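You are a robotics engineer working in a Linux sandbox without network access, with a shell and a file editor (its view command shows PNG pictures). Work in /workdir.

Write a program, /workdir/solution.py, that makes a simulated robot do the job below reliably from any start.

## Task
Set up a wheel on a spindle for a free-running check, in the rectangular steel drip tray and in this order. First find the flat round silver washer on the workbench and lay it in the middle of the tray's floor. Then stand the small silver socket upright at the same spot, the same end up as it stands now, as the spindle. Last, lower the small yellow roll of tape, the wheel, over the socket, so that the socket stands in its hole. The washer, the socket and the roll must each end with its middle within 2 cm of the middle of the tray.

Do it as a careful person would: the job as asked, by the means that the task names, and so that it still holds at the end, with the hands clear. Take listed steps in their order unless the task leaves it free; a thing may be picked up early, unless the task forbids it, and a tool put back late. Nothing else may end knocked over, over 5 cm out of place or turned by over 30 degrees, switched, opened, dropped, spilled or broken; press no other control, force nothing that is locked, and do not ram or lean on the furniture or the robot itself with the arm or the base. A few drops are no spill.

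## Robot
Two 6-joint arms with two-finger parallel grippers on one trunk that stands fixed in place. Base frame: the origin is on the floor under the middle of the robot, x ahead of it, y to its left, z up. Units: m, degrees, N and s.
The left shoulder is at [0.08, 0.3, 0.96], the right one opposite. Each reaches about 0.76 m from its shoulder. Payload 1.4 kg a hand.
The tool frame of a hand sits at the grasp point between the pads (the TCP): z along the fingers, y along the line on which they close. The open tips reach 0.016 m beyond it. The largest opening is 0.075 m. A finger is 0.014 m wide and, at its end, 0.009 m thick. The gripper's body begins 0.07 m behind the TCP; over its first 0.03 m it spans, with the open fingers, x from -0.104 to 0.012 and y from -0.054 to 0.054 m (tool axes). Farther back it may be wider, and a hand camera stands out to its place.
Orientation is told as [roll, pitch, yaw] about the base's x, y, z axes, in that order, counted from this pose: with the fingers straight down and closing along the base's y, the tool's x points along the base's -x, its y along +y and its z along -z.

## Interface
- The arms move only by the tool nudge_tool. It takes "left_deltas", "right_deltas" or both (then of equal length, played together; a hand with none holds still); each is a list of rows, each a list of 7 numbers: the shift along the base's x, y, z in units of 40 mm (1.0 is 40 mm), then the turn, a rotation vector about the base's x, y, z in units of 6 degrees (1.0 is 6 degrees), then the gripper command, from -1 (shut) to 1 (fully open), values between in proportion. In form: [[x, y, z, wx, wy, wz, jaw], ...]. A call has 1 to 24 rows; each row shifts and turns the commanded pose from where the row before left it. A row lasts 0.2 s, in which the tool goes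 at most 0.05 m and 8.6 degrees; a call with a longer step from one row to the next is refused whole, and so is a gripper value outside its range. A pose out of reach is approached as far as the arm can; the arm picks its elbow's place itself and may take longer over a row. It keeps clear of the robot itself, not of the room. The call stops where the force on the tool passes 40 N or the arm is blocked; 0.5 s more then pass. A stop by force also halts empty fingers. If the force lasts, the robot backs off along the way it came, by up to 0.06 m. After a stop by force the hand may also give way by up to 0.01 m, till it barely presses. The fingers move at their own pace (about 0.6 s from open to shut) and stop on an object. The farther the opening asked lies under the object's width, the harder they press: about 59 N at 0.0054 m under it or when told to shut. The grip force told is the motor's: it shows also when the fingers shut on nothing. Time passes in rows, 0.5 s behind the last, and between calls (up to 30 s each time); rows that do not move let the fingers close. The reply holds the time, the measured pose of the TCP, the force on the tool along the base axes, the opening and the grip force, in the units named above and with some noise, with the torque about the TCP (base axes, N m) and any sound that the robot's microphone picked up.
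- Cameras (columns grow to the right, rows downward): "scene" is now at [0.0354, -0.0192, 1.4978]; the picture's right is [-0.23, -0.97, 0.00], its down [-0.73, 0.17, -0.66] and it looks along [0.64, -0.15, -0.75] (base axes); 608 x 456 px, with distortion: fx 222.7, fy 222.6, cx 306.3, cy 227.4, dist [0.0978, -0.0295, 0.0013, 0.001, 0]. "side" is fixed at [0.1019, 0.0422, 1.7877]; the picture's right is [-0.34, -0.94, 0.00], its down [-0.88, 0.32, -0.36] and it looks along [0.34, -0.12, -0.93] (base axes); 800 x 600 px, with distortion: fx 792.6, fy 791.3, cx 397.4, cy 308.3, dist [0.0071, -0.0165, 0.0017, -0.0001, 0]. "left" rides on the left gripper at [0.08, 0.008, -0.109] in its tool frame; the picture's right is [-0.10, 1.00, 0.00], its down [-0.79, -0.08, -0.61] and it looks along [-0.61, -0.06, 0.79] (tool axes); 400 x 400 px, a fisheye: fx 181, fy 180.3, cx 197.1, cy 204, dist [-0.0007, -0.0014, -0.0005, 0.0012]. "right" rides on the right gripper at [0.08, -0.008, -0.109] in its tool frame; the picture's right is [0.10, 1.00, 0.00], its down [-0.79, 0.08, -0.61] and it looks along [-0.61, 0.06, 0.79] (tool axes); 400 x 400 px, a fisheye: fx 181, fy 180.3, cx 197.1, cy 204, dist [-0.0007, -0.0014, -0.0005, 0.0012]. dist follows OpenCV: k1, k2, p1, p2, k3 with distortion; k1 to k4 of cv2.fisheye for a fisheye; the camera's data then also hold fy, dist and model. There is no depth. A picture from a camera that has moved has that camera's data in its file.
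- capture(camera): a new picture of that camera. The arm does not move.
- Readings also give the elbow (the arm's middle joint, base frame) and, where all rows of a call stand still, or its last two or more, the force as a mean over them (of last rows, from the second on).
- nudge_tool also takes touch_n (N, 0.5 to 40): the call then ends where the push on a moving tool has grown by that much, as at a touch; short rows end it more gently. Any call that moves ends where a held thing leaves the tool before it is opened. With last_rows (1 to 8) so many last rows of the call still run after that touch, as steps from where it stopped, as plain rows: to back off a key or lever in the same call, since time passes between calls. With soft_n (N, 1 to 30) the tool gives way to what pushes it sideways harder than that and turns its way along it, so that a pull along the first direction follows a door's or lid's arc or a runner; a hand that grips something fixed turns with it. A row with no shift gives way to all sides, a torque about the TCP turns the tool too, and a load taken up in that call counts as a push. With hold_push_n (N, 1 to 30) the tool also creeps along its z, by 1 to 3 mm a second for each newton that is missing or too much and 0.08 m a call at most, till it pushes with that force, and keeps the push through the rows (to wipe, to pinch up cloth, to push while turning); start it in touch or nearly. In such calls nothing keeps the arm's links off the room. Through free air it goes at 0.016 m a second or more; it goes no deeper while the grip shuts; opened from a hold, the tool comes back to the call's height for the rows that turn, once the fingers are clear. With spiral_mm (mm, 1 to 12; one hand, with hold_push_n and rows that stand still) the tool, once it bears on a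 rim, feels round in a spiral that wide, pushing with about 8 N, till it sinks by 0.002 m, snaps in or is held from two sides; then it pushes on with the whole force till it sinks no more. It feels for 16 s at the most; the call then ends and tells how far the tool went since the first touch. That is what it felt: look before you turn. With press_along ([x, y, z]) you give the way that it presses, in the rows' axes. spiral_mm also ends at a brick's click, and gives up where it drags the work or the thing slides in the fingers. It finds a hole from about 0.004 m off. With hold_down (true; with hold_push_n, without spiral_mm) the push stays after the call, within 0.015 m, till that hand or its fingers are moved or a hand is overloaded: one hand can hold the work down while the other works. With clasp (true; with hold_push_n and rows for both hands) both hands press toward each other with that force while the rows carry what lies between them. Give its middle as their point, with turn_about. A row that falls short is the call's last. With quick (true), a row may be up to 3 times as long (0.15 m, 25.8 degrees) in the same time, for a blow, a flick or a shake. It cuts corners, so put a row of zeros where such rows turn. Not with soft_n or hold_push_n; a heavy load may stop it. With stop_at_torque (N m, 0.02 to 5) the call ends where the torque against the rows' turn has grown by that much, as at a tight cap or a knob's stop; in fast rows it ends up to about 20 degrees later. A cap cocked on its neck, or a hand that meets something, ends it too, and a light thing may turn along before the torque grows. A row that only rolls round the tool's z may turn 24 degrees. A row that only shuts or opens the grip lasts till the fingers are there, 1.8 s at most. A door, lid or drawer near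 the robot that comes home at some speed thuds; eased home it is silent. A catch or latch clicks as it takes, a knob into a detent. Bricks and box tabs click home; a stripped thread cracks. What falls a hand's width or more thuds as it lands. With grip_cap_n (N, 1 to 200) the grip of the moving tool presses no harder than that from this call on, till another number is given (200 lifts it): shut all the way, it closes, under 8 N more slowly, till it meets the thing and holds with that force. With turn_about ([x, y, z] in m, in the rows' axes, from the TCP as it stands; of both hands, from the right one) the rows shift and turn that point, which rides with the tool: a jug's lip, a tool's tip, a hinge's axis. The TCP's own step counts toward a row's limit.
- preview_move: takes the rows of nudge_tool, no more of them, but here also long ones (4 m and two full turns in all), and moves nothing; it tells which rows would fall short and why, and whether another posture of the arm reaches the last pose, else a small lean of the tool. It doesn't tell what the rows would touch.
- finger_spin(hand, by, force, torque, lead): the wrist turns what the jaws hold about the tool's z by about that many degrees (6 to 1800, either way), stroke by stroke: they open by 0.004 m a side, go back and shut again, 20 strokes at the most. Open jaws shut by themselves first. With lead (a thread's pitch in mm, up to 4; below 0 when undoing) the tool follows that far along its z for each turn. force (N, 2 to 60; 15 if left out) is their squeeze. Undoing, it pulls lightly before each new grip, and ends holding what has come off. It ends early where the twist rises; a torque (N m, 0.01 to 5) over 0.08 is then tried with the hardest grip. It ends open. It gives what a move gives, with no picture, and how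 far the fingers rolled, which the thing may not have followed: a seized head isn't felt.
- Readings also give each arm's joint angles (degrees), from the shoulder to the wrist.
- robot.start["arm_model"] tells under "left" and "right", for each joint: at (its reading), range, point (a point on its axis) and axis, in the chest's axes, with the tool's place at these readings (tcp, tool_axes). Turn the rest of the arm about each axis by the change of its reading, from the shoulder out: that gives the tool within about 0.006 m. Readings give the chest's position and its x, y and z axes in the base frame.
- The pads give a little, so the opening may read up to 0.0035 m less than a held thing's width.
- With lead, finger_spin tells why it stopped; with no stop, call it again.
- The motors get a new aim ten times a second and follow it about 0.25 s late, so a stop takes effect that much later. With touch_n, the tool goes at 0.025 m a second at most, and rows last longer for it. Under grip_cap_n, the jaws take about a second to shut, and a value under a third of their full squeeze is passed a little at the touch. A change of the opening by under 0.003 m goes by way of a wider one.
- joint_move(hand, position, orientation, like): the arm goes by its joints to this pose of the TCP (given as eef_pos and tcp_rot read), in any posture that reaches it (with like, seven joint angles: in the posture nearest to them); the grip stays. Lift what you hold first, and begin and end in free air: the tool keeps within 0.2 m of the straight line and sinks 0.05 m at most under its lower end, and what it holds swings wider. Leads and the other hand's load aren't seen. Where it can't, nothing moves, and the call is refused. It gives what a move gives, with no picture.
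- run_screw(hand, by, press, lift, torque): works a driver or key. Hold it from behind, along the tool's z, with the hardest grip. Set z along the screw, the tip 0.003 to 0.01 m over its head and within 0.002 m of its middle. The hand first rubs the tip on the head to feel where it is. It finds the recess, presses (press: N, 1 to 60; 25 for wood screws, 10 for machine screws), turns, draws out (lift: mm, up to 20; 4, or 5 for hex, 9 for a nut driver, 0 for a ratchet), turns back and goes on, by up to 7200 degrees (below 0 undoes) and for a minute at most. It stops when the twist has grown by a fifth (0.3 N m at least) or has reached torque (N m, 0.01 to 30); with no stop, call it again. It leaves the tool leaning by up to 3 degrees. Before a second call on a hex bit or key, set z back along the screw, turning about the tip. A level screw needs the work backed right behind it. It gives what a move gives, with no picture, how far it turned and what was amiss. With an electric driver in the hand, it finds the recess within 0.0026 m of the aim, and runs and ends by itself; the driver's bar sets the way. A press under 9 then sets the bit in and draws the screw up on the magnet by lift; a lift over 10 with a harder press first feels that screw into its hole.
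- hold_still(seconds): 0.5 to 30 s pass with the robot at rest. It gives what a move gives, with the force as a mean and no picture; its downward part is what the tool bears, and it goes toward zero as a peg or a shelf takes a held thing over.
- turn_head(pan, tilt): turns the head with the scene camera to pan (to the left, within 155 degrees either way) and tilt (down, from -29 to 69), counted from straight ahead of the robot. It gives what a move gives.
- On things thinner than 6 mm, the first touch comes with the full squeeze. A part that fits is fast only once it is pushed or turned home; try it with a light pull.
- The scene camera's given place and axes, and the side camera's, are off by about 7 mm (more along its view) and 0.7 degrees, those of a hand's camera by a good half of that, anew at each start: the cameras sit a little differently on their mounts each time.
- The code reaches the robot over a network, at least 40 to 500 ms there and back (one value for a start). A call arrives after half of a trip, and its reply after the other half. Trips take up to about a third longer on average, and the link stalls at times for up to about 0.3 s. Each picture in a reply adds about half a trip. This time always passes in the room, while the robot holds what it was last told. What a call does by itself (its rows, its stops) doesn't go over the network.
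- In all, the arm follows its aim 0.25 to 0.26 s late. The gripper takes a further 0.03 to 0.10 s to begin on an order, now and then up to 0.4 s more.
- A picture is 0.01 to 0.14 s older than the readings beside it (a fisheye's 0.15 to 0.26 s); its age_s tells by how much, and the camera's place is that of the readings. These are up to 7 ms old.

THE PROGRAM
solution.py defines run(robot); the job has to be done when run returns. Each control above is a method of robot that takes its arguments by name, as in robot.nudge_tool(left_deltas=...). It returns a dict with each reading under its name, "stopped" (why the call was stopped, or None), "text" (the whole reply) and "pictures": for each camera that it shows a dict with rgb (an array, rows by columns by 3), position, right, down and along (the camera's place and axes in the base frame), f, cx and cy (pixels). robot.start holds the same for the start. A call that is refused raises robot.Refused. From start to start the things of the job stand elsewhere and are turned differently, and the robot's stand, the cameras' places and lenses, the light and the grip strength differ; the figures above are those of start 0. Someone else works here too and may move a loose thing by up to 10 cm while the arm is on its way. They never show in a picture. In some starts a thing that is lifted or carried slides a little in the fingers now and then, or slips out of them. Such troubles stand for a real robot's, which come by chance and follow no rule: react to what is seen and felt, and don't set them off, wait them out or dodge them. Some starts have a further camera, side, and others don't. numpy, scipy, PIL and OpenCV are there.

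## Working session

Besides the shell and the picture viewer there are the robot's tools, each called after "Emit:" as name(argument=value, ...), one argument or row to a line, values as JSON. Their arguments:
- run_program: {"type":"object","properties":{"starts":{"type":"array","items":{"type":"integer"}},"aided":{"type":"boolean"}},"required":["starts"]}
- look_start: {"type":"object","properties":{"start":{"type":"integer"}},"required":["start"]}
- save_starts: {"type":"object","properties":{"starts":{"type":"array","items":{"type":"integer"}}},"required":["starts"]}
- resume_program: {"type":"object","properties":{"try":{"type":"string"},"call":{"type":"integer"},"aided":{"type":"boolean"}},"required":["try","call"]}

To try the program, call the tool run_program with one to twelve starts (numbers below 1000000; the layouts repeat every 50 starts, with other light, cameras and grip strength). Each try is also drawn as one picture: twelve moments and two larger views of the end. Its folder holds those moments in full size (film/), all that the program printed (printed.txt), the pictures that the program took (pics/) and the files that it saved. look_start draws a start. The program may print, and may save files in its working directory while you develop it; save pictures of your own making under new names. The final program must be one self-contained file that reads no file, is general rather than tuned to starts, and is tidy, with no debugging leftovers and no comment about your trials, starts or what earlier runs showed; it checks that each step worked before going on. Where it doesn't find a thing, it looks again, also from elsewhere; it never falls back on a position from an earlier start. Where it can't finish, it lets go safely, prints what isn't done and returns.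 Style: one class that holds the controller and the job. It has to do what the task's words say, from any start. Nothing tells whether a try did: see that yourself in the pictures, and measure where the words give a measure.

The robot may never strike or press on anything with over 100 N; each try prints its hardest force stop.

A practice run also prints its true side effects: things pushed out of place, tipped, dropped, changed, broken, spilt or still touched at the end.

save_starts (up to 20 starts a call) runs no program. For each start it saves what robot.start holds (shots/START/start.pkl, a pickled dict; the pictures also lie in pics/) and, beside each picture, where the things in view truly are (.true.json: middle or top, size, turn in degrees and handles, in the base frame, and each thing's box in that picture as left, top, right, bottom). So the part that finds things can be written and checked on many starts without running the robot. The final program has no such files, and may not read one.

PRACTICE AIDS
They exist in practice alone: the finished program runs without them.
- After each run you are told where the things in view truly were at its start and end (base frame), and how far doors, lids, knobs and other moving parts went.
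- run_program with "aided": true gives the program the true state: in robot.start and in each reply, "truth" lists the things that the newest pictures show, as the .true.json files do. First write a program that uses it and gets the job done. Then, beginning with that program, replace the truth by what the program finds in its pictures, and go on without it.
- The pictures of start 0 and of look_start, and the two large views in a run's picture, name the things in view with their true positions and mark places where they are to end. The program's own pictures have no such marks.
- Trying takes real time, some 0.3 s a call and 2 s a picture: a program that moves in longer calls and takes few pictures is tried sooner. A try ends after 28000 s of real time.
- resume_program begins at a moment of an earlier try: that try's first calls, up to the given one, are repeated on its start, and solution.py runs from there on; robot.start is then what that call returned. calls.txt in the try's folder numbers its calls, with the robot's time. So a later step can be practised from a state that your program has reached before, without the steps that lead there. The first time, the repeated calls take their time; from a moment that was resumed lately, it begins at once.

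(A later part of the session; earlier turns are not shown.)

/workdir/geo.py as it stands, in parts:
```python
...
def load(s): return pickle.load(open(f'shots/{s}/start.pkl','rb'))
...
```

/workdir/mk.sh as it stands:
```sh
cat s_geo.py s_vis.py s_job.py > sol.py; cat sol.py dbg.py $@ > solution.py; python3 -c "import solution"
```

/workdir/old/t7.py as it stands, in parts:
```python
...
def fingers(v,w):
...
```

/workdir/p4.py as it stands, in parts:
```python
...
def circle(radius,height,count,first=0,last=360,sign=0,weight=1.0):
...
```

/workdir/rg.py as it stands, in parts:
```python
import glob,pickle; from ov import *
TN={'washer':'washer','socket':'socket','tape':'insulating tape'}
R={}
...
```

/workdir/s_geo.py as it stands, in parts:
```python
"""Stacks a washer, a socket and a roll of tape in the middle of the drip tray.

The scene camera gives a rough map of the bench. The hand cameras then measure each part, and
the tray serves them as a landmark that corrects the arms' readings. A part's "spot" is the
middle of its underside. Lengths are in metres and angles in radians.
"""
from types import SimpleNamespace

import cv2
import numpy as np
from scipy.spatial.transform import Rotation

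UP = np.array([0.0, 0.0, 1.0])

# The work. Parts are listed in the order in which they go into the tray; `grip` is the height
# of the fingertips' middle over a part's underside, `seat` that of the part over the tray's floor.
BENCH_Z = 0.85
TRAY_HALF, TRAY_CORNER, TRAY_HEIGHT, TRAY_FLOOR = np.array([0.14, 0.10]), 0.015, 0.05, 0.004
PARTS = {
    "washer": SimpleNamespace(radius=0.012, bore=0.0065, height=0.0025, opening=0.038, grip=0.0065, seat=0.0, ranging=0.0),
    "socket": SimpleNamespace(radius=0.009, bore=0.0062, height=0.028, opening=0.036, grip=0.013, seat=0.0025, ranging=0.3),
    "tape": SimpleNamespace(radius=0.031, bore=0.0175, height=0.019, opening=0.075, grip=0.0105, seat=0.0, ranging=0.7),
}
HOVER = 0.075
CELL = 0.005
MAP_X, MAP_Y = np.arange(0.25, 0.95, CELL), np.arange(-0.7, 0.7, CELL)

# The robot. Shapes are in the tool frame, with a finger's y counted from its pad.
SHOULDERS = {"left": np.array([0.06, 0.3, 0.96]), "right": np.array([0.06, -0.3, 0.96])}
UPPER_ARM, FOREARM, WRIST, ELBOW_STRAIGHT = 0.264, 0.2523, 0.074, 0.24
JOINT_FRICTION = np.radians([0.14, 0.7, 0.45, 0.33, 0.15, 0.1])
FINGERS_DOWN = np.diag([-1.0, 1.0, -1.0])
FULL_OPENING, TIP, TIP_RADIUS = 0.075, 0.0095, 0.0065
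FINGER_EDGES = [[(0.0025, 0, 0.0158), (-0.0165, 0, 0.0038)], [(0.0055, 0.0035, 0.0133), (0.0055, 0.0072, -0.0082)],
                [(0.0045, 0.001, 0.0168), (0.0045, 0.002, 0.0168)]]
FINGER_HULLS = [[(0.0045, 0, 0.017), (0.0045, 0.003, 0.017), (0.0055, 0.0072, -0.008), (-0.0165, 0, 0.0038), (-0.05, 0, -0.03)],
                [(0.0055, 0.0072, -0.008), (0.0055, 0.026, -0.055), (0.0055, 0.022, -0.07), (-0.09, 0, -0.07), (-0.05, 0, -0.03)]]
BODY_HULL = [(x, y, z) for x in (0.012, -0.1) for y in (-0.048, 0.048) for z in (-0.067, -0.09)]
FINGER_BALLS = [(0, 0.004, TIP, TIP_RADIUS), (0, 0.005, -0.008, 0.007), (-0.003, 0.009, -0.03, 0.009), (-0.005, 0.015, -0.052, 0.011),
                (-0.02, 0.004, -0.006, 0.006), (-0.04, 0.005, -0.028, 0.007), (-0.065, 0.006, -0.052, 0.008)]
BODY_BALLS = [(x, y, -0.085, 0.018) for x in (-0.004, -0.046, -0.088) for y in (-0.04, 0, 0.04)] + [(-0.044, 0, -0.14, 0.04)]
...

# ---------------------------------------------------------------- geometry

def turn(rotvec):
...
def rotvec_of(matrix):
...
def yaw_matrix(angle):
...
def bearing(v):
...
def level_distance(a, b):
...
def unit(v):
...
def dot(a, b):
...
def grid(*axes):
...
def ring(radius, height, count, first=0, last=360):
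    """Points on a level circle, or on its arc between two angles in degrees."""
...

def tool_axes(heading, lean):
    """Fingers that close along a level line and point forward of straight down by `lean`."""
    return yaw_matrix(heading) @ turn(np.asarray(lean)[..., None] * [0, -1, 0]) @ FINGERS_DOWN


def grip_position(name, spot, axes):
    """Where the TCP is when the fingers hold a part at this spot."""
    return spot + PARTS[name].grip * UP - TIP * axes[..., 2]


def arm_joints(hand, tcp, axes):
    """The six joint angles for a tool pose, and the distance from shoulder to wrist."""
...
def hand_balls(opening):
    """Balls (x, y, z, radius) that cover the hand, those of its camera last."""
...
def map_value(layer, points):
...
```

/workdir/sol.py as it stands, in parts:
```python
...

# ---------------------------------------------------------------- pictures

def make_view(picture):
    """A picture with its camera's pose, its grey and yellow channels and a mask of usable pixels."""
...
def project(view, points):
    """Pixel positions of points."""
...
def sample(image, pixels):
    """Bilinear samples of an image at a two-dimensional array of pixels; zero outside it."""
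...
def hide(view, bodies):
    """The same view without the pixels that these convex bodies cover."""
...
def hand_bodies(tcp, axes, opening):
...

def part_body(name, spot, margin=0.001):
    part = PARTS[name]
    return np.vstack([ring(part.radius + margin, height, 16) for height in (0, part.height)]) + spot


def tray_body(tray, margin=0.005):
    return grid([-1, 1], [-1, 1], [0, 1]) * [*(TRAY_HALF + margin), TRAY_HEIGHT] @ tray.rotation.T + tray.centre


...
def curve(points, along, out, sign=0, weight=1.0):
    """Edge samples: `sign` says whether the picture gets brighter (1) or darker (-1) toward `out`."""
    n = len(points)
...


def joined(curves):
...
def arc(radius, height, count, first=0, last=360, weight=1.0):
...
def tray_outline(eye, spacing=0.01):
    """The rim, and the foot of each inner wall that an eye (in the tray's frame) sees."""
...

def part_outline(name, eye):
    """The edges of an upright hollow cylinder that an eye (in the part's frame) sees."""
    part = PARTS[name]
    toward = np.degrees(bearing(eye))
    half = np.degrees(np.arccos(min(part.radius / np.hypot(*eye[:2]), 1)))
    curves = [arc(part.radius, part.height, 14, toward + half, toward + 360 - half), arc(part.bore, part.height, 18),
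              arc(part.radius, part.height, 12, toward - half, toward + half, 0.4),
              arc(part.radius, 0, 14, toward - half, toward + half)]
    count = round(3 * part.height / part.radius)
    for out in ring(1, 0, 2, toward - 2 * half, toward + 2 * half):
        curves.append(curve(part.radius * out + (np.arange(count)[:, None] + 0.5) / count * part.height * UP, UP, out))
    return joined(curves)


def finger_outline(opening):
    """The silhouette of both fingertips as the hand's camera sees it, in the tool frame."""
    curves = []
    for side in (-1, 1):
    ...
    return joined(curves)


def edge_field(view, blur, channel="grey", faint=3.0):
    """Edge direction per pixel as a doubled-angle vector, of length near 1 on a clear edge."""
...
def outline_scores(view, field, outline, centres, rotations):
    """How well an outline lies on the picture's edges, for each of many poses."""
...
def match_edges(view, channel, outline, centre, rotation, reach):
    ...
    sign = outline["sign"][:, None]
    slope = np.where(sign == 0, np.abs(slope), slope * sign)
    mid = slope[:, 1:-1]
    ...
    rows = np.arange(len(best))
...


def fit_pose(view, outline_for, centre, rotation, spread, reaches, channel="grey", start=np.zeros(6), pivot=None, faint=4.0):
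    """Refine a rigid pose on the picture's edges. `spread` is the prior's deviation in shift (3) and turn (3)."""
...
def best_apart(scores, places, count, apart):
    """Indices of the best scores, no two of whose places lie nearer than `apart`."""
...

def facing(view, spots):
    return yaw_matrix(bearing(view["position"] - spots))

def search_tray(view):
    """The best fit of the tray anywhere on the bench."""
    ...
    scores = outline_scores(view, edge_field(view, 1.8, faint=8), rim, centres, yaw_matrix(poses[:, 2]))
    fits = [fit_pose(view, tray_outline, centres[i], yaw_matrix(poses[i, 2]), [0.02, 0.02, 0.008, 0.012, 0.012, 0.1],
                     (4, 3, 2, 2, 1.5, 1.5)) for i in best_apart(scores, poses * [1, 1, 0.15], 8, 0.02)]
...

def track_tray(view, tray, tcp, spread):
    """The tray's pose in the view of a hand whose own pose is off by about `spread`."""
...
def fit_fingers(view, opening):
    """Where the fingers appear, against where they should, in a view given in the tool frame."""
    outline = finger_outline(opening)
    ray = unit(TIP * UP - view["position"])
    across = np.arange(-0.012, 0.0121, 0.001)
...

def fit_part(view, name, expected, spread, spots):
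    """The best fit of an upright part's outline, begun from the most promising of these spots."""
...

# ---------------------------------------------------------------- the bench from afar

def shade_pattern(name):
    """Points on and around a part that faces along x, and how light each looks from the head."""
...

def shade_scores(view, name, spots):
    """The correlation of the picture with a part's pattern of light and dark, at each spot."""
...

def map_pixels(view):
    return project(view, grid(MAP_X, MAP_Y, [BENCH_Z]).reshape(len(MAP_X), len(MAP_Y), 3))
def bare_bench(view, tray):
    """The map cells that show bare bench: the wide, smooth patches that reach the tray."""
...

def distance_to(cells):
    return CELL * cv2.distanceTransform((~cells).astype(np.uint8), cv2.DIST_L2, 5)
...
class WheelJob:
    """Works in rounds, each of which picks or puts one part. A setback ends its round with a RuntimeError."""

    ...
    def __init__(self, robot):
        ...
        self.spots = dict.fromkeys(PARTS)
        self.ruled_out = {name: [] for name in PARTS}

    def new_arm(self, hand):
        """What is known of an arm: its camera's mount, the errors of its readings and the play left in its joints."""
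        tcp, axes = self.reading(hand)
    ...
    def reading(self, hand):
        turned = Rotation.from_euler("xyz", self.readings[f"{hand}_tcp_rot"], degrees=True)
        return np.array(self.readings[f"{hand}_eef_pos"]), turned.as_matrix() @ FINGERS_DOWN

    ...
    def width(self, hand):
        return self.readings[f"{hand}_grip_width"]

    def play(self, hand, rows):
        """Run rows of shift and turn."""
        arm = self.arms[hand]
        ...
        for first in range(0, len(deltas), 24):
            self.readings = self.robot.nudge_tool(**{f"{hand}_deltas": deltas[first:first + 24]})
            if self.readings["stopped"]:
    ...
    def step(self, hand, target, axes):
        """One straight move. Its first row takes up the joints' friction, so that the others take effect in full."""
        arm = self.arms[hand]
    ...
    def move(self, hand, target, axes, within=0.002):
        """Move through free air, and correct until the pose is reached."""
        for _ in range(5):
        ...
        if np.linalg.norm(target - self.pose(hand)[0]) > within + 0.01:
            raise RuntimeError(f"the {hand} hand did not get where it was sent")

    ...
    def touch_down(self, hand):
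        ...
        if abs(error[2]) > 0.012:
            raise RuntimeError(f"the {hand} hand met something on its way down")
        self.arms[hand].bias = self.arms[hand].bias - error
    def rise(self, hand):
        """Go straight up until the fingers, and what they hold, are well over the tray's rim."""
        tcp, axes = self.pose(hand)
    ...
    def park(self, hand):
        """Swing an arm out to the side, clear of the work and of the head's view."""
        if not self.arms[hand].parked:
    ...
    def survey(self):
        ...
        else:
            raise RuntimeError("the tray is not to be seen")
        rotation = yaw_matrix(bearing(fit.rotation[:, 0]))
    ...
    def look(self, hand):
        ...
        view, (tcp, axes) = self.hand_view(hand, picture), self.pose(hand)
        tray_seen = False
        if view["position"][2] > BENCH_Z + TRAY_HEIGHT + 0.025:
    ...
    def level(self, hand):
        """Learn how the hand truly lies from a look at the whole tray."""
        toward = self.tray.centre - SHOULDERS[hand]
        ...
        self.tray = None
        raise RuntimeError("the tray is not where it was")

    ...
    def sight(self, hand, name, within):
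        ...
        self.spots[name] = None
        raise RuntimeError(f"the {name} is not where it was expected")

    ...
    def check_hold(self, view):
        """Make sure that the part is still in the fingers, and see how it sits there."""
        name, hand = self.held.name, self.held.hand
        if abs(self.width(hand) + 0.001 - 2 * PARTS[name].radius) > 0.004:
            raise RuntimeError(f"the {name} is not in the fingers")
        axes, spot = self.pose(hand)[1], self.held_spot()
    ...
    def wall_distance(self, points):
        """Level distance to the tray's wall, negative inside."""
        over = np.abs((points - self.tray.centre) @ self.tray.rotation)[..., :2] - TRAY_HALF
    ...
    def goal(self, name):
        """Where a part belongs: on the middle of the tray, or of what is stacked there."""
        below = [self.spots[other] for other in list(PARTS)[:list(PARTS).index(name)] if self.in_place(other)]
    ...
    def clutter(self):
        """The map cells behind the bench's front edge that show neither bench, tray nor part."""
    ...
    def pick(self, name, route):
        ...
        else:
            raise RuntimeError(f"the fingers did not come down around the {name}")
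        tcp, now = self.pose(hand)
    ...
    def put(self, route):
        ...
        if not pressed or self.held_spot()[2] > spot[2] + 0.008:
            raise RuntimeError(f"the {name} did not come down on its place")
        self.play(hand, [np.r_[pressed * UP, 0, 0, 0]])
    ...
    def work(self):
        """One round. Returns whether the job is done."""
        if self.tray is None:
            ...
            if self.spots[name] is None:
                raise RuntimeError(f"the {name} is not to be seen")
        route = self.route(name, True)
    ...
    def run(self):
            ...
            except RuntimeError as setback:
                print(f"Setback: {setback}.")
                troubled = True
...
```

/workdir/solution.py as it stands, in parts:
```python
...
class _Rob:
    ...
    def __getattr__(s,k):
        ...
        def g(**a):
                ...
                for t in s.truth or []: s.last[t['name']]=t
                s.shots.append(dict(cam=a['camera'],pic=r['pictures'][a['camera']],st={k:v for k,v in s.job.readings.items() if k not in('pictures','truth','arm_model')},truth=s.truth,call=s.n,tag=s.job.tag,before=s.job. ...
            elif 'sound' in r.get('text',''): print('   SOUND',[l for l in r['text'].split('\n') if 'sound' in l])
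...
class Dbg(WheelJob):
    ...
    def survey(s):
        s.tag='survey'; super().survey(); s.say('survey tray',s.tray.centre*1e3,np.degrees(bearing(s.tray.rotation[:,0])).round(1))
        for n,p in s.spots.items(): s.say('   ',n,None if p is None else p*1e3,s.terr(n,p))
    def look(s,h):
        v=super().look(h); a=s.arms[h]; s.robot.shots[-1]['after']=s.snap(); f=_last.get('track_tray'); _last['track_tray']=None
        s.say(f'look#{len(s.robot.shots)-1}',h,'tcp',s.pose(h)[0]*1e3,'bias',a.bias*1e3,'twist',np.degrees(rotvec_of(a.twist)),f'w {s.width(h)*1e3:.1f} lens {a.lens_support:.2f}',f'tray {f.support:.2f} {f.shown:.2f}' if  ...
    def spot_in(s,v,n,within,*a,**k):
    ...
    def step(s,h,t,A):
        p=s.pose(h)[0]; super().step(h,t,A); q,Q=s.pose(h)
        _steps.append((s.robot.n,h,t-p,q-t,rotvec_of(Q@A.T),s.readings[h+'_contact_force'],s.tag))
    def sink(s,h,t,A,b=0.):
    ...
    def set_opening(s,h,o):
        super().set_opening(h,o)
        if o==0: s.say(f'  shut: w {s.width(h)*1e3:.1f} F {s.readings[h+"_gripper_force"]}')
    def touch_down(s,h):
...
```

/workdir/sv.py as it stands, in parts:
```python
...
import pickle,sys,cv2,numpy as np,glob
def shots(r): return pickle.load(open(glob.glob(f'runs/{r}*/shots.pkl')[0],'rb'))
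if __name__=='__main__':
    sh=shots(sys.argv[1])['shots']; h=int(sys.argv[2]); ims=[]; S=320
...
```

```bash
cd /workdir && mkdir -p old/v1 && cp s_geo.py s_vis.py s_job.py dbg.py sol.py old/v1/ && python3 - <<'E'
import re
s=open('s_geo.py').read()
a=s.index('"""Stacks'); b=s.index('# ---------------------------------------------------------------- geometry')
s='''"""Stacks a washer, a socket and a roll of tape in the middle of the drip tray.

The scene camera gives a rough map of the bench. The hand cameras then measure each part, and
the tray serves them as a landmark that corrects the arms' readings. A part's pose is its
`middle` and the direction `up` of its own top. Lengths are in metres and angles in radians.
"""
from types import SimpleNamespace

import cv2
import numpy as np
from scipy.spatial.transform import Rotation

UP = np.array([0.0, 0.0, 1.0])

# The work. Parts are listed in the order in which they go into the tray. Each is taken with the
# fingers `opening` apart, pinched `grip` over its middle to within `aim` and with `squeeze`
# newtons, and set down with a tilt of about `slant` at most, within `leeway` of its place.
PARTS = {
    "washer": SimpleNamespace(radius=0.012, bore=0.0065, height=0.0025, opening=0.038, grip=0.001, aim=0.002,
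                              squeeze=10, slant=0.25, leeway=0.012),
    "socket": SimpleNamespace(radius=0.009, bore=0.0062, height=0.028, opening=0.038, grip=-0.005, aim=0.004,
                              squeeze=30, slant=0.07, leeway=0.007),
    "tape": SimpleNamespace(radius=0.031, bore=0.0175, height=0.019, opening=0.075, grip=-0.0035, aim=0.004,
                            squeeze=30, slant=0.05, leeway=0.008),
}
SOCKET_WAIST = (-0.008, -0.002)
TRAY_HALF, TRAY_CORNER, TRAY_HEIGHT, TRAY_FLOOR = np.array([0.14, 0.10]), 0.015, 0.05, 0.004
BENCH_Z, HOVER, CLUTTER_HEIGHT = 0.85, 0.075, 0.125
CELL = 0.005
MAP_X, MAP_Y = np.arange(0.25, 0.95, CELL), np.arange(-0.7, 0.7, CELL)

# The robot. Shapes are in the tool frame, with a finger's y counted from its pad.
SHOULDERS = {"left": np.array([0.06, 0.3, 0.96]), "right": np.array([0.06, -0.3, 0.96])}
UPPER_ARM, FOREARM, WRIST, ELBOW_STRAIGHT = 0.264, 0.2523, 0.074, 0.24
JOINT_FRICTION = np.radians([0.14, 0.7, 0.45, 0.33, 0.15, 0.1])
FINGERS_DOWN = np.diag([-1.0, 1.0, -1.0])
FULL_OPENING, PINCH = 0.075, np.array([0.004, 0, 0.015])
FINGER_END = np.array([(0.007, 0, 0.016), (-0.007, 0, 0.016)])
FINGER_EDGES = [[(0.0025, 0, 0.0158), (-0.0165, 0, 0.0038)], [(0.0055, 0.0035, 0.0133), (0.0055, 0.0072, -0.0082)],
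                [(0.0045, 0.001, 0.0168), (0.0045, 0.002, 0.0168)]]
FINGER_HULLS = [[(0.0045, 0, 0.017), (0.0045, 0.003, 0.017), (0.0055, 0.0072, -0.008), (-0.0165, 0, 0.0038), (-0.05, 0, -0.03)],
                [(0.0055, 0.0072, -0.008), (0.0055, 0.026, -0.055), (0.0055, 0.022, -0.07), (-0.09, 0, -0.07), (-0.05, 0, -0.03)]]
BODY_HULL = [(x, y, z) for x in (0.012, -0.1) for y in (-0.048, 0.048) for z in (-0.067, -0.09)]
FINGER_BALLS = [(0, 0.004, 0.009, 0.008), (0, 0.005, -0.008, 0.008), (-0.003, 0.009, -0.03, 0.01), (-0.005, 0.015, -0.052, 0.012),
                (-0.02, 0.004, -0.006, 0.006), (-0.04, 0.005, -0.028, 0.007), (-0.065, 0.006, -0.052, 0.008)]
BODY_BALLS = [(x, y, -0.085, 0.018) for x in (-0.004, -0.046, -0.088) for y in (-0.04, 0, 0.04)] + [(-0.044, 0, -0.14, 0.04)]
CAMERA_BALLS = [(0.02, 0, -0.112, 0.011), (0.04, 0, -0.112, 0.011), (0.06, 0, -0.112, 0.011), (0.087, 0, -0.118, 0.021)]
LEANS, SWIVELS = np.radians(np.arange(-28, 57, 4)), np.radians(np.arange(-110, 111, 10))
HEAD_POSES = [(0, 55), (-20, 50), (20, 50)]


'''+s[b:]
s=s.replace('''def grip_position(name, spot, axes):
    """Where the TCP is when the fingers hold a part at this spot."""
    return spot + PARTS[name].grip * UP - TIP * axes[..., 2]
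''','''def grip_position(name, middle, axes):
    """Where the TCP is when the fingers hold a part whose middle is here."""
    return middle + PARTS[name].grip * UP - axes @ PINCH


def half_height(name, up):
    """How far a part reaches above and below its middle."""
    return abs(up[2]) * PARTS[name].height / 2 + np.hypot(*up[:2]) * PARTS[name].radius


def is_lying(up):
    return up[2] < 0.5


def earlier_parts(name):
    return list(PARTS)[:list(PARTS).index(name)]
''')
s=s.replace('''def tool_axes(heading''','''def disc(centre, radius, step=0.0015):
    """Points that fill a level circle."""
    offsets = np.arange(-radius, radius + step, step)
    points = centre + grid(offsets, offsets, [0])
    return points[level_distance(points, centre) <= radius]


def frame(up, toward):
    """Axes whose z is `up` and whose x points as nearly as it can along `toward`."""
    x = unit(toward - dot(toward, up)[..., None] * up)
    return np.stack([x, np.cross(up, x), up + 0 * x], -1)


def tool_axes(heading''')
open('s_geo.py','w').write(s)

s=open('s_vis.py').read()
def rep(start,end,new):
    global s
    a=s.index(start); b=s.index(end,a) if end else len(s); s=s[:a]+new+s[b:]
rep('def part_body','def tray_body','''def part_body(name, middle, up, margin):
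    part = PARTS[name]
    ends = np.vstack([ring(part.radius + margin, side * part.height / 2, 16) for side in (-1, 1)])
    return ends @ frame(up, np.cross(up, [1, 1, 1])).T + middle


''')
rep('def part_outline','def finger_outline','''def part_outline(name, eye):
    """The edges of a hollow cylinder that an eye (in the part's frame) sees."""
    part = PARTS[name]
    toward = np.degrees(bearing(eye))
    half = np.degrees(np.arccos(min(part.radius / np.hypot(*eye[:2]), 1)))
    curves = []
    for end in (-part.height / 2, part.height / 2):
        face_seen = eye[2] / end > 1
        curves.append(arc(part.radius, end, 14, toward - half, toward + half, 0.35 if face_seen else 1.0))
        if face_seen:
            curves += [arc(part.radius, end, 14, toward + half, toward + 360 - half), arc(part.bore, end, 18)]
    count = round(3 * part.height / part.radius)
    heights = ((np.arange(count)[:, None] + 0.5) / count - 0.5) * part.height * UP
    return joined(curves + [curve(part.radius * out + heights, UP, out) for out in ring(1, 0, 2, toward - 2 * half, toward + 2 * half)])


''')
s=s.replace("np.where(sign == 0, np.abs(slope), slope * sign)","np.where(sign * slope < 0, 0.3, 1.0) * np.abs(slope)")
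s=s.replace("`sign` says whether the picture gets brighter (1) or darker (-1) toward `out`.","`sign` says whether the picture mostly gets brighter (1) or darker (-1) toward `out`.")
rep('def facing','def search_tray','')
rep("    fits = [fit_pose(view, tray_outline, centres[i]","def track_tray",'''    spread = [0.02, 0.02, 0.008, 0.012, 0.012, 0.1]
    starts = [(centres[i], yaw_matrix(poses[i, 2])) for i in best_apart(scores, poses * [1, 1, 0.15], 8, 0.02)]
    for reaches in ((4, 3, 2, 2, 1.5, 1.5), (3, 2, 1.5, 1.5)):
        best = max((fit_pose(view, tray_outline, *start, spread, reaches) for start in starts), key=lambda fit: fit.merit)
        near = best.centre * [1, 1, 0] + grid([-0.005, 0, 0.005], [-0.005, 0, 0.005], [BENCH_Z])
        starts = [(centre, yaw_matrix(bearing(best.rotation[:, 0]))) for centre in near]
    return best


''')
s=s.replace("unit(TIP * UP - view","unit(PINCH - view")
rep('def fit_part','# ---------------------------------------------------------------- the bench from afar','''def fit_part(view, name, middles, ups, wobble):
    """The best fit of a part's outline, begun from the most promising of these middles and directions."""
    channel, blur, reaches = ("yellow", 1.5, (3, 2, 1.5, 1.5)) if name == "tape" else ("grey", 0.6, (1.5, 1.5, 1, 1))
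    field, eyes = edge_field(view, blur, channel), view["position"] - middles
    scores = np.array([outline_scores(view, field, part_outline(name, np.array([0.15, 0, eyes.mean(0) @ up])), middles,
                                      frame(up, eyes)) for up in ups])
    fits = []
    for i in best_apart(scores.max(0), middles, 5, 0.004):
        fits.append(fit_pose(view, lambda eye: part_outline(name, eye), middles[i], frame(ups[scores[:, i].argmax()], eyes[i]),
                             [0.006] * 3 + wobble, reaches, channel, faint=3))
        fits[-1].quality = (scores[:, i].max() + fits[-1].support) / 2
    return max(fits, key=lambda fit: fit.quality)


def on_ray(view, fit, planes):
    """The point on the line of sight to a fit that best suits its apparent size and these (normal, point, doubt) planes."""
    ray = fit.centre - view["position"]
    planes = [(unit(ray), fit.centre, 0.15 * ray @ ray), *planes]
    slopes = np.array([normal @ ray / doubt for normal, _, doubt in planes])
    misses = np.array([normal @ (point - fit.centre) / doubt for normal, point, doubt in planes])
    return fit.centre + ray * (slopes @ misses) / (slopes @ slopes)


def socket_top(view, fit):
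    """The level direction of a lying socket's top, which is the end farther from the groove of its waist."""
    axes = frame(fit.rotation[:, 2], view["position"] - fit.centre)
    roughness = []
    for way in (1, -1):
        skin = np.array([ring(PARTS["socket"].radius, way * z, 15, -65, 65) for z in np.linspace(*SOCKET_WAIST, 9)])
        roughness.append(np.abs(np.diff(sample(view["grey"], project(view, skin @ axes.T + fit.centre)), axis=0)).mean())
    return unit(axes[:, 2] * [1, 1, 0]) * (1 if roughness[0] > roughness[1] else -1)


''')
rep('def shade_scores','def map_pixels','''def shade_scores(view, name, places):
    """The correlation of the picture with the light and dark of a part that stands on each of these places."""
    points, shades = shade_pattern(name)
    channel, noise = ("yellow", 15) if name == "tape" else ("grey", 3)
    image, scores = cv2.GaussianBlur(view[channel], (0, 0), 0.4), []
    for some in np.array_split(places, len(places) // 8000 + 1):
        seen = sample(image, project(view, points @ np.swapaxes(frame(UP, view["position"] - some), 1, 2) + some[:, None]))
        seen -= seen.mean(1, keepdims=True)
        scores.append(seen @ unit(shades - shades.mean()) / np.sqrt(dot(seen, seen) + len(shades) * noise ** 2))
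    return np.concatenate(scores)


''')
open('s_vis.py','w').write(s)
E
cat > s_job.py <<'E'


# ---------------------------------------------------------------- the controller and the job

class WheelJob:
    """Works in rounds, each of which picks or puts one part. A setback ends its round with a RuntimeError."""

    ROUNDS = 60
    RELAY_COST = 7.0

    def __init__(self, robot):
        self.robot = robot
        self.readings = robot.start
        self.arms = {hand: self.new_arm(hand) for hand in SHOULDERS}
        self.tray = self.bench = self.room = self.held = None
        self.parts = {}
        self.ruled_out = {name: [] for name in PARTS}
        self.survey_due = True
        self.surveys = 0

    def new_arm(self, hand):
        """What is known of an arm: its camera's mount, the errors of its readings and the play left in its joints."""
        tcp, axes = self.reading(hand)
        view = make_view(self.robot.start["pictures"][hand])
        return SimpleNamespace(lens=(view["position"] - tcp) @ axes, lens_axes=view["axes"] @ axes, lens_support=0.0,
                               bias=np.zeros(3), twist=np.eye(3), corrected_at=None, slack=np.zeros(6),
                               opening=FULL_OPENING, parked=False)

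    # ---- moving

    def reading(self, hand):
        turned = Rotation.from_euler("xyz", self.readings[f"{hand}_tcp_rot"], degrees=True)
        return np.array(self.readings[f"{hand}_eef_pos"]), turned.as_matrix() @ FINGERS_DOWN

    def pose(self, hand):
        tcp, axes = self.reading(hand)
        return tcp + self.arms[hand].bias, axes @ self.arms[hand].twist

    def width(self, hand):
        return self.readings[f"{hand}_grip_width"]

    def play(self, hand, rows, **options):
        """Run rows of shift and turn."""
        arm = self.arms[hand]
        arm.parked = False
        jaw = 2 * arm.opening / FULL_OPENING - 1
        deltas = [[*(row[:3] / 0.04).tolist(), *(np.degrees(row[3:]) / 6).tolist(), jaw] for row in rows]
        for first in range(0, len(deltas), 24):
            self.readings = self.robot.nudge_tool(**{f"{hand}_deltas": deltas[first:first + 24]}, **options)
            if self.readings["stopped"]:
                arm.slack = np.zeros(6)
                raise RuntimeError(f"the {hand} arm {self.readings['stopped']}")

    def set_opening(self, hand, opening, squeeze=200):
        self.arms[hand].opening = opening
        self.play(hand, [np.zeros(6)], grip_cap_n=squeeze)

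    def step(self, hand, target, axes):
        """One straight move. Its first row takes up the joints' friction, so that the others take effect in full."""
        arm = self.arms[hand]
        tcp, now = self.reading(hand)
        change = np.r_[target - arm.bias - tcp, rotvec_of(axes @ arm.twist.T @ now.T)]
        trials = np.vstack([np.zeros(6), change, 1e-4 * np.eye(6)])
        angles = arm_joints(hand, tcp + trials[:, :3], turn(trials[:, 3:]) @ now)[0]
        wanted, jacobian = angles[1] - angles[0], (angles[2:] - angles[0]).T / 1e-4
        take_up = np.tanh(np.abs(wanted) / 0.003) * (np.sign(wanted) * JOINT_FRICTION - arm.slack)
        lead = np.linalg.lstsq(jacobian, take_up, rcond=1e-3)[0].clip(-0.025, 0.025)
        count = int(max(np.linalg.norm(change[:3]) / 0.03, np.linalg.norm(change[3:]) / 0.12)) + 1
        self.play(hand, [lead, *[change / count] * count, np.zeros(6)])
        made = arm_joints(hand, *self.reading(hand))[0] - angles[0]
        arm.slack = np.clip(arm.slack + take_up + wanted - made, -JOINT_FRICTION, JOINT_FRICTION)

    def move(self, hand, target, axes, within=0.002):
        """Move through free air, and correct until the pose is reached."""
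        for _ in range(5):
            tcp, now = self.pose(hand)
            if np.linalg.norm((target - tcp) * [1, 1, 0.4]) < within and np.linalg.norm(rotvec_of(axes @ now.T)) < 6 * within:
                return
            self.step(hand, target, axes)
        if np.linalg.norm(target - self.pose(hand)[0]) > within + 0.01:
            raise RuntimeError(f"the {hand} hand did not get where it was sent")

    def sink(self, hand, target, axes, beyond):
        """Go down in short steps, to `beyond` under the target at most. Returns whether something holds the hand up."""
        pressed = 0.0
        while True:
            height = self.pose(hand)[0][2] - target[2]
            if pressed > (0.007 if height < 0.004 else 0.014):
                self.play(hand, [np.r_[(pressed - 0.003) * UP, 0, 0, 0]])
                return True
            if height + beyond < 0.001:
                return False
            stride = min(np.clip(height / 2, 0.003, 0.009), max(height + beyond, 0.002))
            self.step(hand, target + (height - stride) * UP, axes)
            shortfall = stride - (height - (self.pose(hand)[0][2] - target[2]))
            pressed = pressed + shortfall if shortfall > stride / 2 else 0.0

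    def lift(self, hand, height):
        tcp, axes = self.pose(hand)
        self.step(hand, tcp + height * UP, axes)

    def rise(self, hand):
        """Go straight up until the fingers, and what they hold, are well over the tray's rim."""
        height = BENCH_Z + HOVER + 0.02 - self.pose(hand)[0][2]
        if height > 0.012:
            self.lift(hand, height)

    def park(self, hand):
        """Swing an arm out to the side, clear of the work and of the head's view."""
        if not self.arms[hand].parked:
            self.rise(hand)
            heading = np.sign(SHOULDERS[hand][1]) * 0.95
            self.step(hand, SHOULDERS[hand] + yaw_matrix(heading) @ [0.33, 0, 0.03], tool_axes(heading, 0.35))
            self.arms[hand].parked = True

    def travel(self, hand, target, axes):
        for other in SHOULDERS:
            if other != hand:
                self.park(other)
        self.rise(hand)
        self.move(hand, target, axes, 0.005)

    # ---- the lie of the land

    def wall_distance(self, points):
        """Level distance to the tray's wall, negative inside."""
        over = np.abs((points - self.tray.centre) @ self.tray.rotation)[..., :2] - TRAY_HALF
        return np.linalg.norm(np.maximum(over, 0), axis=-1) + np.minimum(over.max(-1), 0)

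    def on_ground(self, points):
        return points * [1, 1, 0] + (BENCH_Z + TRAY_FLOOR * (self.wall_distance(points) < 0))[..., None] * UP

    def resting(self, name, points, up):
        """Where a part's middle is when it rests at these points."""
        height = np.full(np.shape(points)[:-1], half_height(name, up))
        if name == "socket" and "washer" in self.parts:
            height += PARTS["washer"].height * (level_distance(points, self.parts["washer"].middle) < PARTS["washer"].radius)
        return self.on_ground(points) + height[..., None] * UP

    def possible(self, name, points):
        """Those of the points where a part may yet be found."""
        points = points[np.abs(self.wall_distance(points)) > 0.006]
        for other, part in self.parts.items():
            if other != name and self.wall_distance(part.middle) > 0:
                points = points[level_distance(points, part.middle) > PARTS[other].radius + 0.006]
        for point in self.ruled_out[name]:
            points = points[level_distance(points, point) > 0.02]
        return points

    def goal(self, name):
        """Where a part belongs: on the middle of the tray, or of what is stacked there."""
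        below = [self.parts[other].middle for other in earlier_parts(name) if self.in_place(other)]
        return self.resting(name, np.mean(below or [self.tray.centre], 0), UP)

    def in_place(self, name):
        part = self.parts.get(name)
        if part is None or not part.sure or is_lying(part.up):
            return False
        goal = self.goal(name)
        return (level_distance(part.middle, goal) < PARTS[name].leeway and level_distance(part.middle, self.tray.centre) < 0.017
                and part.middle[2] < goal[2] + 0.008)

    # ---- looking with the head

    def survey(self):
        """Find the tray, the bare bench and the missing parts with the scene camera, each time from another head pose."""
        for hand in SHOULDERS:
            self.park(hand)
        pan, tilt = HEAD_POSES[self.surveys % len(HEAD_POSES)]
        self.surveys += 1
        self.robot.turn_head(pan=pan, tilt=tilt)
        view = make_view(self.robot.capture(camera="scene")["pictures"]["scene"])
        fit = search_tray(view)
        if fit.support < 0.7:
            raise RuntimeError("the tray is not to be seen")
        rotation = yaw_matrix(bearing(fit.rotation[:, 0]))
        righted = rotation @ fit.rotation.T
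        centre = view["position"] + righted @ (fit.centre - view["position"])
        lift = (BENCH_Z - centre[2]) * UP
        view = dict(view, position=view["position"] + lift, axes=view["axes"] @ righted.T)
        self.move_tray(centre + lift, rotation)
        self.bench = bare_bench(view, self.tray)
        for name in reversed(PARTS):
            if name not in self.parts and not (self.held and self.held.name == name):
                self.guess(name, self.likeliest_place(view, name))
        bodies = [tray_body(self.tray, 0.015)] + [part_body(name, p.middle, p.up, 0.015) for name, p in self.parts.items()]
        self.room = distance_to(clutter(hide(view, bodies), self.bench))
        self.survey_due = False

    def move_tray(self, centre, rotation):
        """Take over the tray's new pose, for the parts in it too."""
        if self.tray:
            if rotation[:, 0] @ self.tray.rotation[:, 0] < 0:
                rotation = rotation * [-1, -1, 1]
            for part in self.parts.values():
                if self.wall_distance(part.middle) < 0:
                    part.middle = centre + rotation @ self.tray.rotation.T @ (part.middle - self.tray.centre)
        self.tray = SimpleNamespace(centre=centre, rotation=rotation)

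    def guess(self, name, point):
        if point is not None:
            self.parts[name] = SimpleNamespace(middle=self.resting(name, point, UP), up=UP, sure=False)

    def rule_out(self, name):
        self.ruled_out[name].append(self.parts.pop(name).middle)

    def likeliest_place(self, view, name):
        """The place on the bare bench or in the tray that looks most like the part, or None."""
        places = grid(np.arange(0.28, 0.86, 0.003), np.arange(-0.65, 0.65, 0.003), [BENCH_Z])
        reach = PARTS[name].radius + 0.025
        places = places[(map_value(distance_to(self.bench), places) < reach) | (self.wall_distance(places) < 0.08)]
        places = self.on_ground(self.possible(name, places))
        scores = shade_scores(view, name, places)
        best = best_apart(scores, places, 8, 0.03)
        bare = [map_value(self.bench, places[i] + ring(reach + 0.01, 0, 16)).mean() for i in best]
        merits = scores[best] + 0.3 * np.maximum(bare, 0.5 * (self.wall_distance(places[best]) < 0.08))
        return places[best[merits.argmax()]] if merits.max() > 0.8 else None

    def unsearched_place(self, name):
        """The place nearest to the tray's middle where no hand has looked for the part yet, or None."""
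        places = self.tray.centre + grid(np.arange(-0.25, 0.26, 0.05), np.arange(-0.6, 0.61, 0.05), [0])
        reach = np.min([level_distance(places, shoulder) for shoulder in SHOULDERS.values()], 0)
        walls = self.wall_distance(places)
        places = places[(reach < 0.6) & ((walls < -0.07) | (walls > 0.04) & map_value(self.bench, places))]
        for point in self.ruled_out[name]:
            places = places[level_distance(places, point) > 0.11]
        return places[level_distance(places, self.tray.centre).argmin()] if len(places) else None

    # ---- looking with a hand

    def hand_view(self, hand, view):
        """The picture as taken from the hand's corrected pose, without the hand itself."""
        arm, (tcp, axes) = self.arms[hand], self.pose(hand)
        view = dict(view, position=tcp + axes @ arm.lens, axes=arm.lens_axes @ axes.T)
        return hide(view, hand_bodies(tcp, axes, self.width(hand)))

    def look(self, hand, touching=False):
        """Take a picture with a hand. The fingers in it place the camera; the tray, and a touch of the ground, place the hand."""
        arm = self.arms[hand]
        picture = make_view(self.robot.capture(camera=hand)["pictures"][hand])
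        if arm.lens_support < 0.75 and not self.held:
            fit = fit_fingers(dict(picture, position=arm.lens, axes=arm.lens_axes), self.width(hand))
            if fit.support > max(arm.lens_support, 0.45):
                arm.lens, arm.lens_support = arm.lens - fit.centre, fit.support
        tray_seen = self.correct_by_tray(hand, hide(self.hand_view(hand, picture), self.held_bodies()))
        if touching:
            self.correct_by_touch(hand)
        return dict(self.hand_view(hand, picture), tray_seen=tray_seen, doubt=0.0004 if touching else 0.001 if tray_seen else 0.004)

    def correct_by_tray(self, hand, view):
        """Returns whether the view shows the tray. The readings' errors change most as the base and the wrist swing."""
        arm, (tcp, axes) = self.arms[hand], self.pose(hand)
        if view["position"][2] < BENCH_Z + TRAY_HEIGHT + 0.025:
            return False
        joints = arm_joints(hand, *self.reading(hand))[0][[0, 4, 5]]
        swung = np.inf if arm.corrected_at is None else np.abs(joints - arm.corrected_at).max()
        spread = np.minimum(np.array([0.005, 0.005, 0.004] + [0.012] * 3) * (1 + 1.5 * swung), [0.012, 0.012, 0.006] + [0.06] * 3)
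        fit = track_tray(view, self.tray, tcp, spread)
        if fit.support < 0.65 or fit.shown < 0.3:
            return False
        righted = self.tray.rotation @ fit.rotation.T
        arm.bias = arm.bias + self.tray.centre + righted @ (tcp - fit.centre) - tcp
        arm.twist, arm.corrected_at = self.reading(hand)[1].T @ righted @ axes, joints
        return True

    def correct_by_touch(self, hand):
        tcp, axes = self.pose(hand)
        height = (FINGER_END @ axes[2]).min() + tcp[2] - self.on_ground(tcp)[2]
        if abs(height) > 0.012:
            self.survey_due = True
            raise RuntimeError(f"the {hand} hand met something on its way down")
        self.arms[hand].bias = self.arms[hand].bias - height * UP

    def level(self, hand):
        """Learn how the hand truly lies from a look at the whole tray."""
        toward = self.tray.centre - SHOULDERS[hand]
        heading, reach = bearing(toward), min(np.hypot(*toward[:2]) - 0.03, 0.48)
        for swivel in (0, 0.4, -0.4):
            self.travel(hand, SHOULDERS[hand] + yaw_matrix(heading) @ [reach, 0, 0.01], tool_axes(heading + swivel, 0.42))
            if self.look(hand)["tray_seen"]:
                return
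        self.survey_due = True
        raise RuntimeError("the tray is not where it was")

    def find(self, view, name, points):
        """The fit of a part that rests at one of these points, or None. The socket may stand or lie."""
        levels = np.arange(-0.004, 0.0041, 0.002) if len(points) < 500 else np.zeros(1)

        def attempt(ups, wobble):
            middles = self.resting(name, points, ups[0]) + levels[:, None, None] * UP
            return fit_part(view, name, middles.reshape(-1, 3), ups, wobble)

        fit = attempt([UP], [0.015, 0.015, 1e-4])
        if name == "socket" and fit.quality < 0.55:
            fit = max(fit, attempt(ring(1, 0, 12, 0, 180), [0.015, 0.015, 0.15]), key=lambda each: each.quality)
        return fit if fit.quality > 0.36 else None

    def sight(self, view, name, within):
        """Measure a part within that distance of where it is expected, or else farther off. Returns whether it is seen."""
        part, view = self.parts[name], hide(view, self.held_bodies())
        fit = self.find(view, name, disc(part.middle, within))
        planes = []
        if fit and part.sure and within < 0.02:
            planes.append((unit((fit.centre - view["position"]) * [1, 1, 0]), part.middle, 0.003))
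        fit = fit or self.find(view, name, self.possible(name, disc(part.middle, 0.13)))
        if fit:
            part.up = socket_top(view, fit) if is_lying(fit.rotation[:, 2]) else UP
            part.middle = on_ray(view, fit, planes + [(UP, self.resting(name, fit.centre, part.up), view["doubt"])])
            part.sure = True
        return fit is not None

    def held_pose(self):
        tcp, axes = self.pose(self.held.hand)
        return tcp + axes @ self.held.offset, axes @ self.held.up

    def held_bodies(self):
        return [part_body(self.held.name, *self.held_pose(), 0.003)] if self.held else []

    def grip_is_full(self):
        return abs(self.width(self.held.hand) + 0.0015 - 2 * PARTS[self.held.name].radius) < 0.004

    def check_hold(self, view, landed=False):
        """Make sure that the part is still in the fingers, and see how it sits there."""
        name, (middle, up) = self.held.name, self.held_pose()
        if not self.grip_is_full():
            raise RuntimeError(f"the {name} is not in the fingers")
        axes = self.pose(self.held.hand)[1]
        slides = np.arange(-0.012, 0.0121, 0.001)
        fit = fit_part(view, name, middle + grid(slides, [0], slides) @ axes.T, [up], [0.03] * 3)
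        if fit.quality > 0.42:
            ray = unit(fit.centre - view["position"])
            planes = [(ray, middle, 0.001 + np.linalg.norm(np.cross(fit.centre - middle, ray)))]
            planes += [(UP, self.resting(name, middle, up), view["doubt"] + 0.001)] * landed
            self.held.offset = self.held.offset + (on_ray(view, fit, planes) - middle) @ axes * [1, 0, 1]

    # ---- planning

    def pose_costs(self, hand, name, middles, swivels):
        """The cost of holding a part at each of these middles, for each lean and each swivel off the line from the shoulder."""
        axes = tool_axes(bearing(middles - SHOULDERS[hand])[:, None, None] + swivels + 0 * LEANS[:, None], LEANS[:, None])
        tcp = grip_position(name, middles[:, None, None], axes)
        balls = hand_balls(PARTS[name].opening)
        points = tcp[..., None, :] + balls[:, :3] @ np.swapaxes(axes, -1, -2)
        heights = points[..., 2] - BENCH_Z
        gaps = np.hypot(self.wall_distance(points), np.maximum(heights - TRAY_HEIGHT, 0))
        gaps[..., -1] = np.minimum(gaps[..., -1], heights[..., -1] + 0.008)
        for other, part in self.parts.items():
            if other not in (name, "washer"):
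                beside = np.maximum(level_distance(points, part.middle) - PARTS[other].radius, 0)
                gaps = np.minimum(gaps, np.hypot(beside, np.maximum(heights - PARTS[other].height, 0)))
        gap = (gaps - balls[:, 3]).min(-1)
        room = (np.hypot(map_value(self.room, points), np.maximum(heights - CLUTTER_HEIGHT, 0)) - balls[:, 3]).min(-1)
        angles, stretch = arm_joints(hand, tcp + HOVER * UP, axes @ self.arms[hand].twist.T)
        costs = ((np.maximum(0.025 - gap, 0) / 0.007) ** 2 + (np.clip(0.02 - room, 0, 0.03) / 0.017) ** 2
                 + (np.maximum(stretch - 0.47, 0) / 0.02) ** 2 + (swivels / 0.7) ** 2 + ((LEANS[:, None] - 0.38) / 0.35) ** 2)
        costs[(gap < 0.002) | (stretch > 0.507) | (np.abs(angles[..., 3:]) > [1.45, 1.2, 1.9]).any(-1)] = np.inf
        return costs

    def grips(self, name):
        """The ways to take a part, each with its cost and with the part's `up` in the tool frame."""
        if self.held:
            yield SimpleNamespace(cost=0.0, hand=self.held.hand, axes=None, up=self.held.up)
            return
        part = self.parts[name]
        for hand, shoulder in SHOULDERS.items():
            outward = bearing(part.middle - shoulder)
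            along_part = bearing(np.array([part.up, -part.up]) @ yaw_matrix(outward))
            for swivels in along_part[:, None] if is_lying(part.up) else [SWIVELS]:
                for lean, costs in zip(LEANS, self.pose_costs(hand, name, part.middle[None], swivels)[0]):
                    axes = tool_axes(outward + swivels[costs.argmin()], lean)
                    yield SimpleNamespace(cost=costs.min(), hand=hand, axes=axes, up=part.up @ axes)

    def free_places(self, name):
        """Places on the bare bench where a part may be set down for a while."""
        places = grid(np.arange(0.3, 0.7, 0.03), np.arange(-0.45, 0.45, 0.03), [BENCH_Z])
        places = places[map_value(distance_to(~self.bench), places) > PARTS[name].radius + 0.02]
        for other, part in self.parts.items():
            if other != name:
                places = places[level_distance(places, part.middle) > 0.08]
        return self.resting(name, places, UP)

    def route(self, name, into_tray):
        """How to take a part and where to put it.

        It goes straight into the tray if that is easy, else to a place from which either hand can take it on.
        A lying socket is stood up by leaning the hand, after it has been laid in a direction that allows for that.
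        """
        grips = [grip for grip in self.grips(name) if np.isfinite(grip.cost)]
        goal, best = self.goal(name)[None], SimpleNamespace(cost=np.inf)
        for stops in (goal, np.vstack([goal, self.free_places(name)])):
            costs = {hand: self.pose_costs(hand, name, stops, SWIVELS) for hand in SHOULDERS}
            by_lean = np.array([each.min(-1) for each in costs.values()])
            onward = np.minimum((by_lean + by_lean[:, :1]).min((0, 2)), 100) + self.RELAY_COST
            onward[0] = 0 if into_tray else np.inf
            for grip in grips:
                ups = tool_axes(0 * LEANS, LEANS) @ grip.up
                tilts = np.arccos(np.clip(ups[:, 2], -1, 1))
                standing = np.where(tilts < min(4 * PARTS[name].slant, 0.5), (tilts / PARTS[name].slant) ** 2, np.inf)
                after = (standing + onward[:, None])[..., None] + 0 * SWIVELS
                for lean in np.flatnonzero(np.abs(ups[:, 2]) < 0.04):
                    after[1:, lean] = costs[grip.hand][1:, 0 if ups[lean, 0] > 0 else -1] + 6 * self.RELAY_COST
                total = grip.cost + costs[grip.hand] + after
                if total.min() < best.cost:
                    stop, lean, swivel = np.unravel_index(total.argmin(), total.shape)
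                    heading = bearing(stops[stop] - SHOULDERS[grip.hand]) + SWIVELS[swivel]
                    best = SimpleNamespace(cost=total.min(), hand=grip.hand, pick_axes=grip.axes, into_tray=stop == 0,
                                           place=stops[stop], put_axes=tool_axes(heading, LEANS[lean]))
            if best.cost < self.RELAY_COST:
                break
        if np.isinf(best.cost):
            if not self.held:
                self.rule_out(name)
            raise RuntimeError(f"there is no way to move the {name} from where it seems to be")
        return best

    # ---- picking and putting

    def pick(self, name, route):
        hand, axes, part = route.hand, route.pick_axes, self.parts[name]
        planned, unsure = SimpleNamespace(**vars(part)), not part.sure

        def over(height):
            return grip_position(name, part.middle + height * UP, axes)

        def as_planned():
            return level_distance(part.middle, planned.middle) < 0.015 and part.up @ planned.up > 0.98

        def follow(touching=False):
            if not self.sight(self.look(hand, touching), name, 0.012) or not as_planned():
                raise RuntimeError(f"the {name} is no longer where it was")

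        self.set_opening(hand, PARTS[name].opening)
        self.travel(hand, over(HOVER), axes)
        if not self.sight(self.look(hand), name, 0.04):
            self.rule_out(name)
            raise RuntimeError(f"the {name} is not where it was expected")
        if not as_planned() or unsure and self.in_place(name):
            return
        clear = half_height(name, part.up) - PARTS[name].grip + 0.012
        to_ground = half_height(name, part.up) + PARTS[name].grip < 0.005
        self.move(hand, over(clear + 0.005), axes, 0.003)
        follow()
        for _ in range(4):
            self.move(hand, over(clear), axes)
            touching = self.sink(hand, over(0), axes, 0.012 * to_ground) and to_ground
            follow(touching)
            miss = (over(0) - self.pose(hand)[0]) @ frame(UP, axes[:, 1])
            if touching == to_ground and (np.abs(miss) < [0.004, PARTS[name].aim, 0.005]).all():
                break
            self.lift(hand, clear)
        else:
            raise RuntimeError(f"the fingers did not come down around the {name}")
        tcp, now = self.pose(hand)
        self.held = SimpleNamespace(name=name, hand=hand, offset=(self.parts.pop(name).middle - tcp) @ now * [1, 0, 1], up=part.up @ now)
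        self.set_opening(hand, 2 * PARTS[name].radius - 0.011, PARTS[name].squeeze)
        if not self.grip_is_full():
            raise RuntimeError(f"the fingers missed the {name}")
        self.rise(hand)
        self.check_hold(self.look(hand))

    def put(self, route):
        name, hand, axes, place = self.held.name, route.hand, route.put_axes, route.place
        below = earlier_parts(name) if route.into_tray else []

        def over(height):
            return self.resting(name, place, axes @ self.held.up) + height * UP - axes @ self.held.offset

        def miss():
            return self.held_pose()[0] - self.resting(name, place, axes @ self.held.up)

        self.travel(hand, over(HOVER), axes)
        view = self.look(hand)
        self.check_hold(view)
        if route.into_tray:
            if not view["tray_seen"]:
                self.survey_due = True
                raise RuntimeError("the tray is not where it was")
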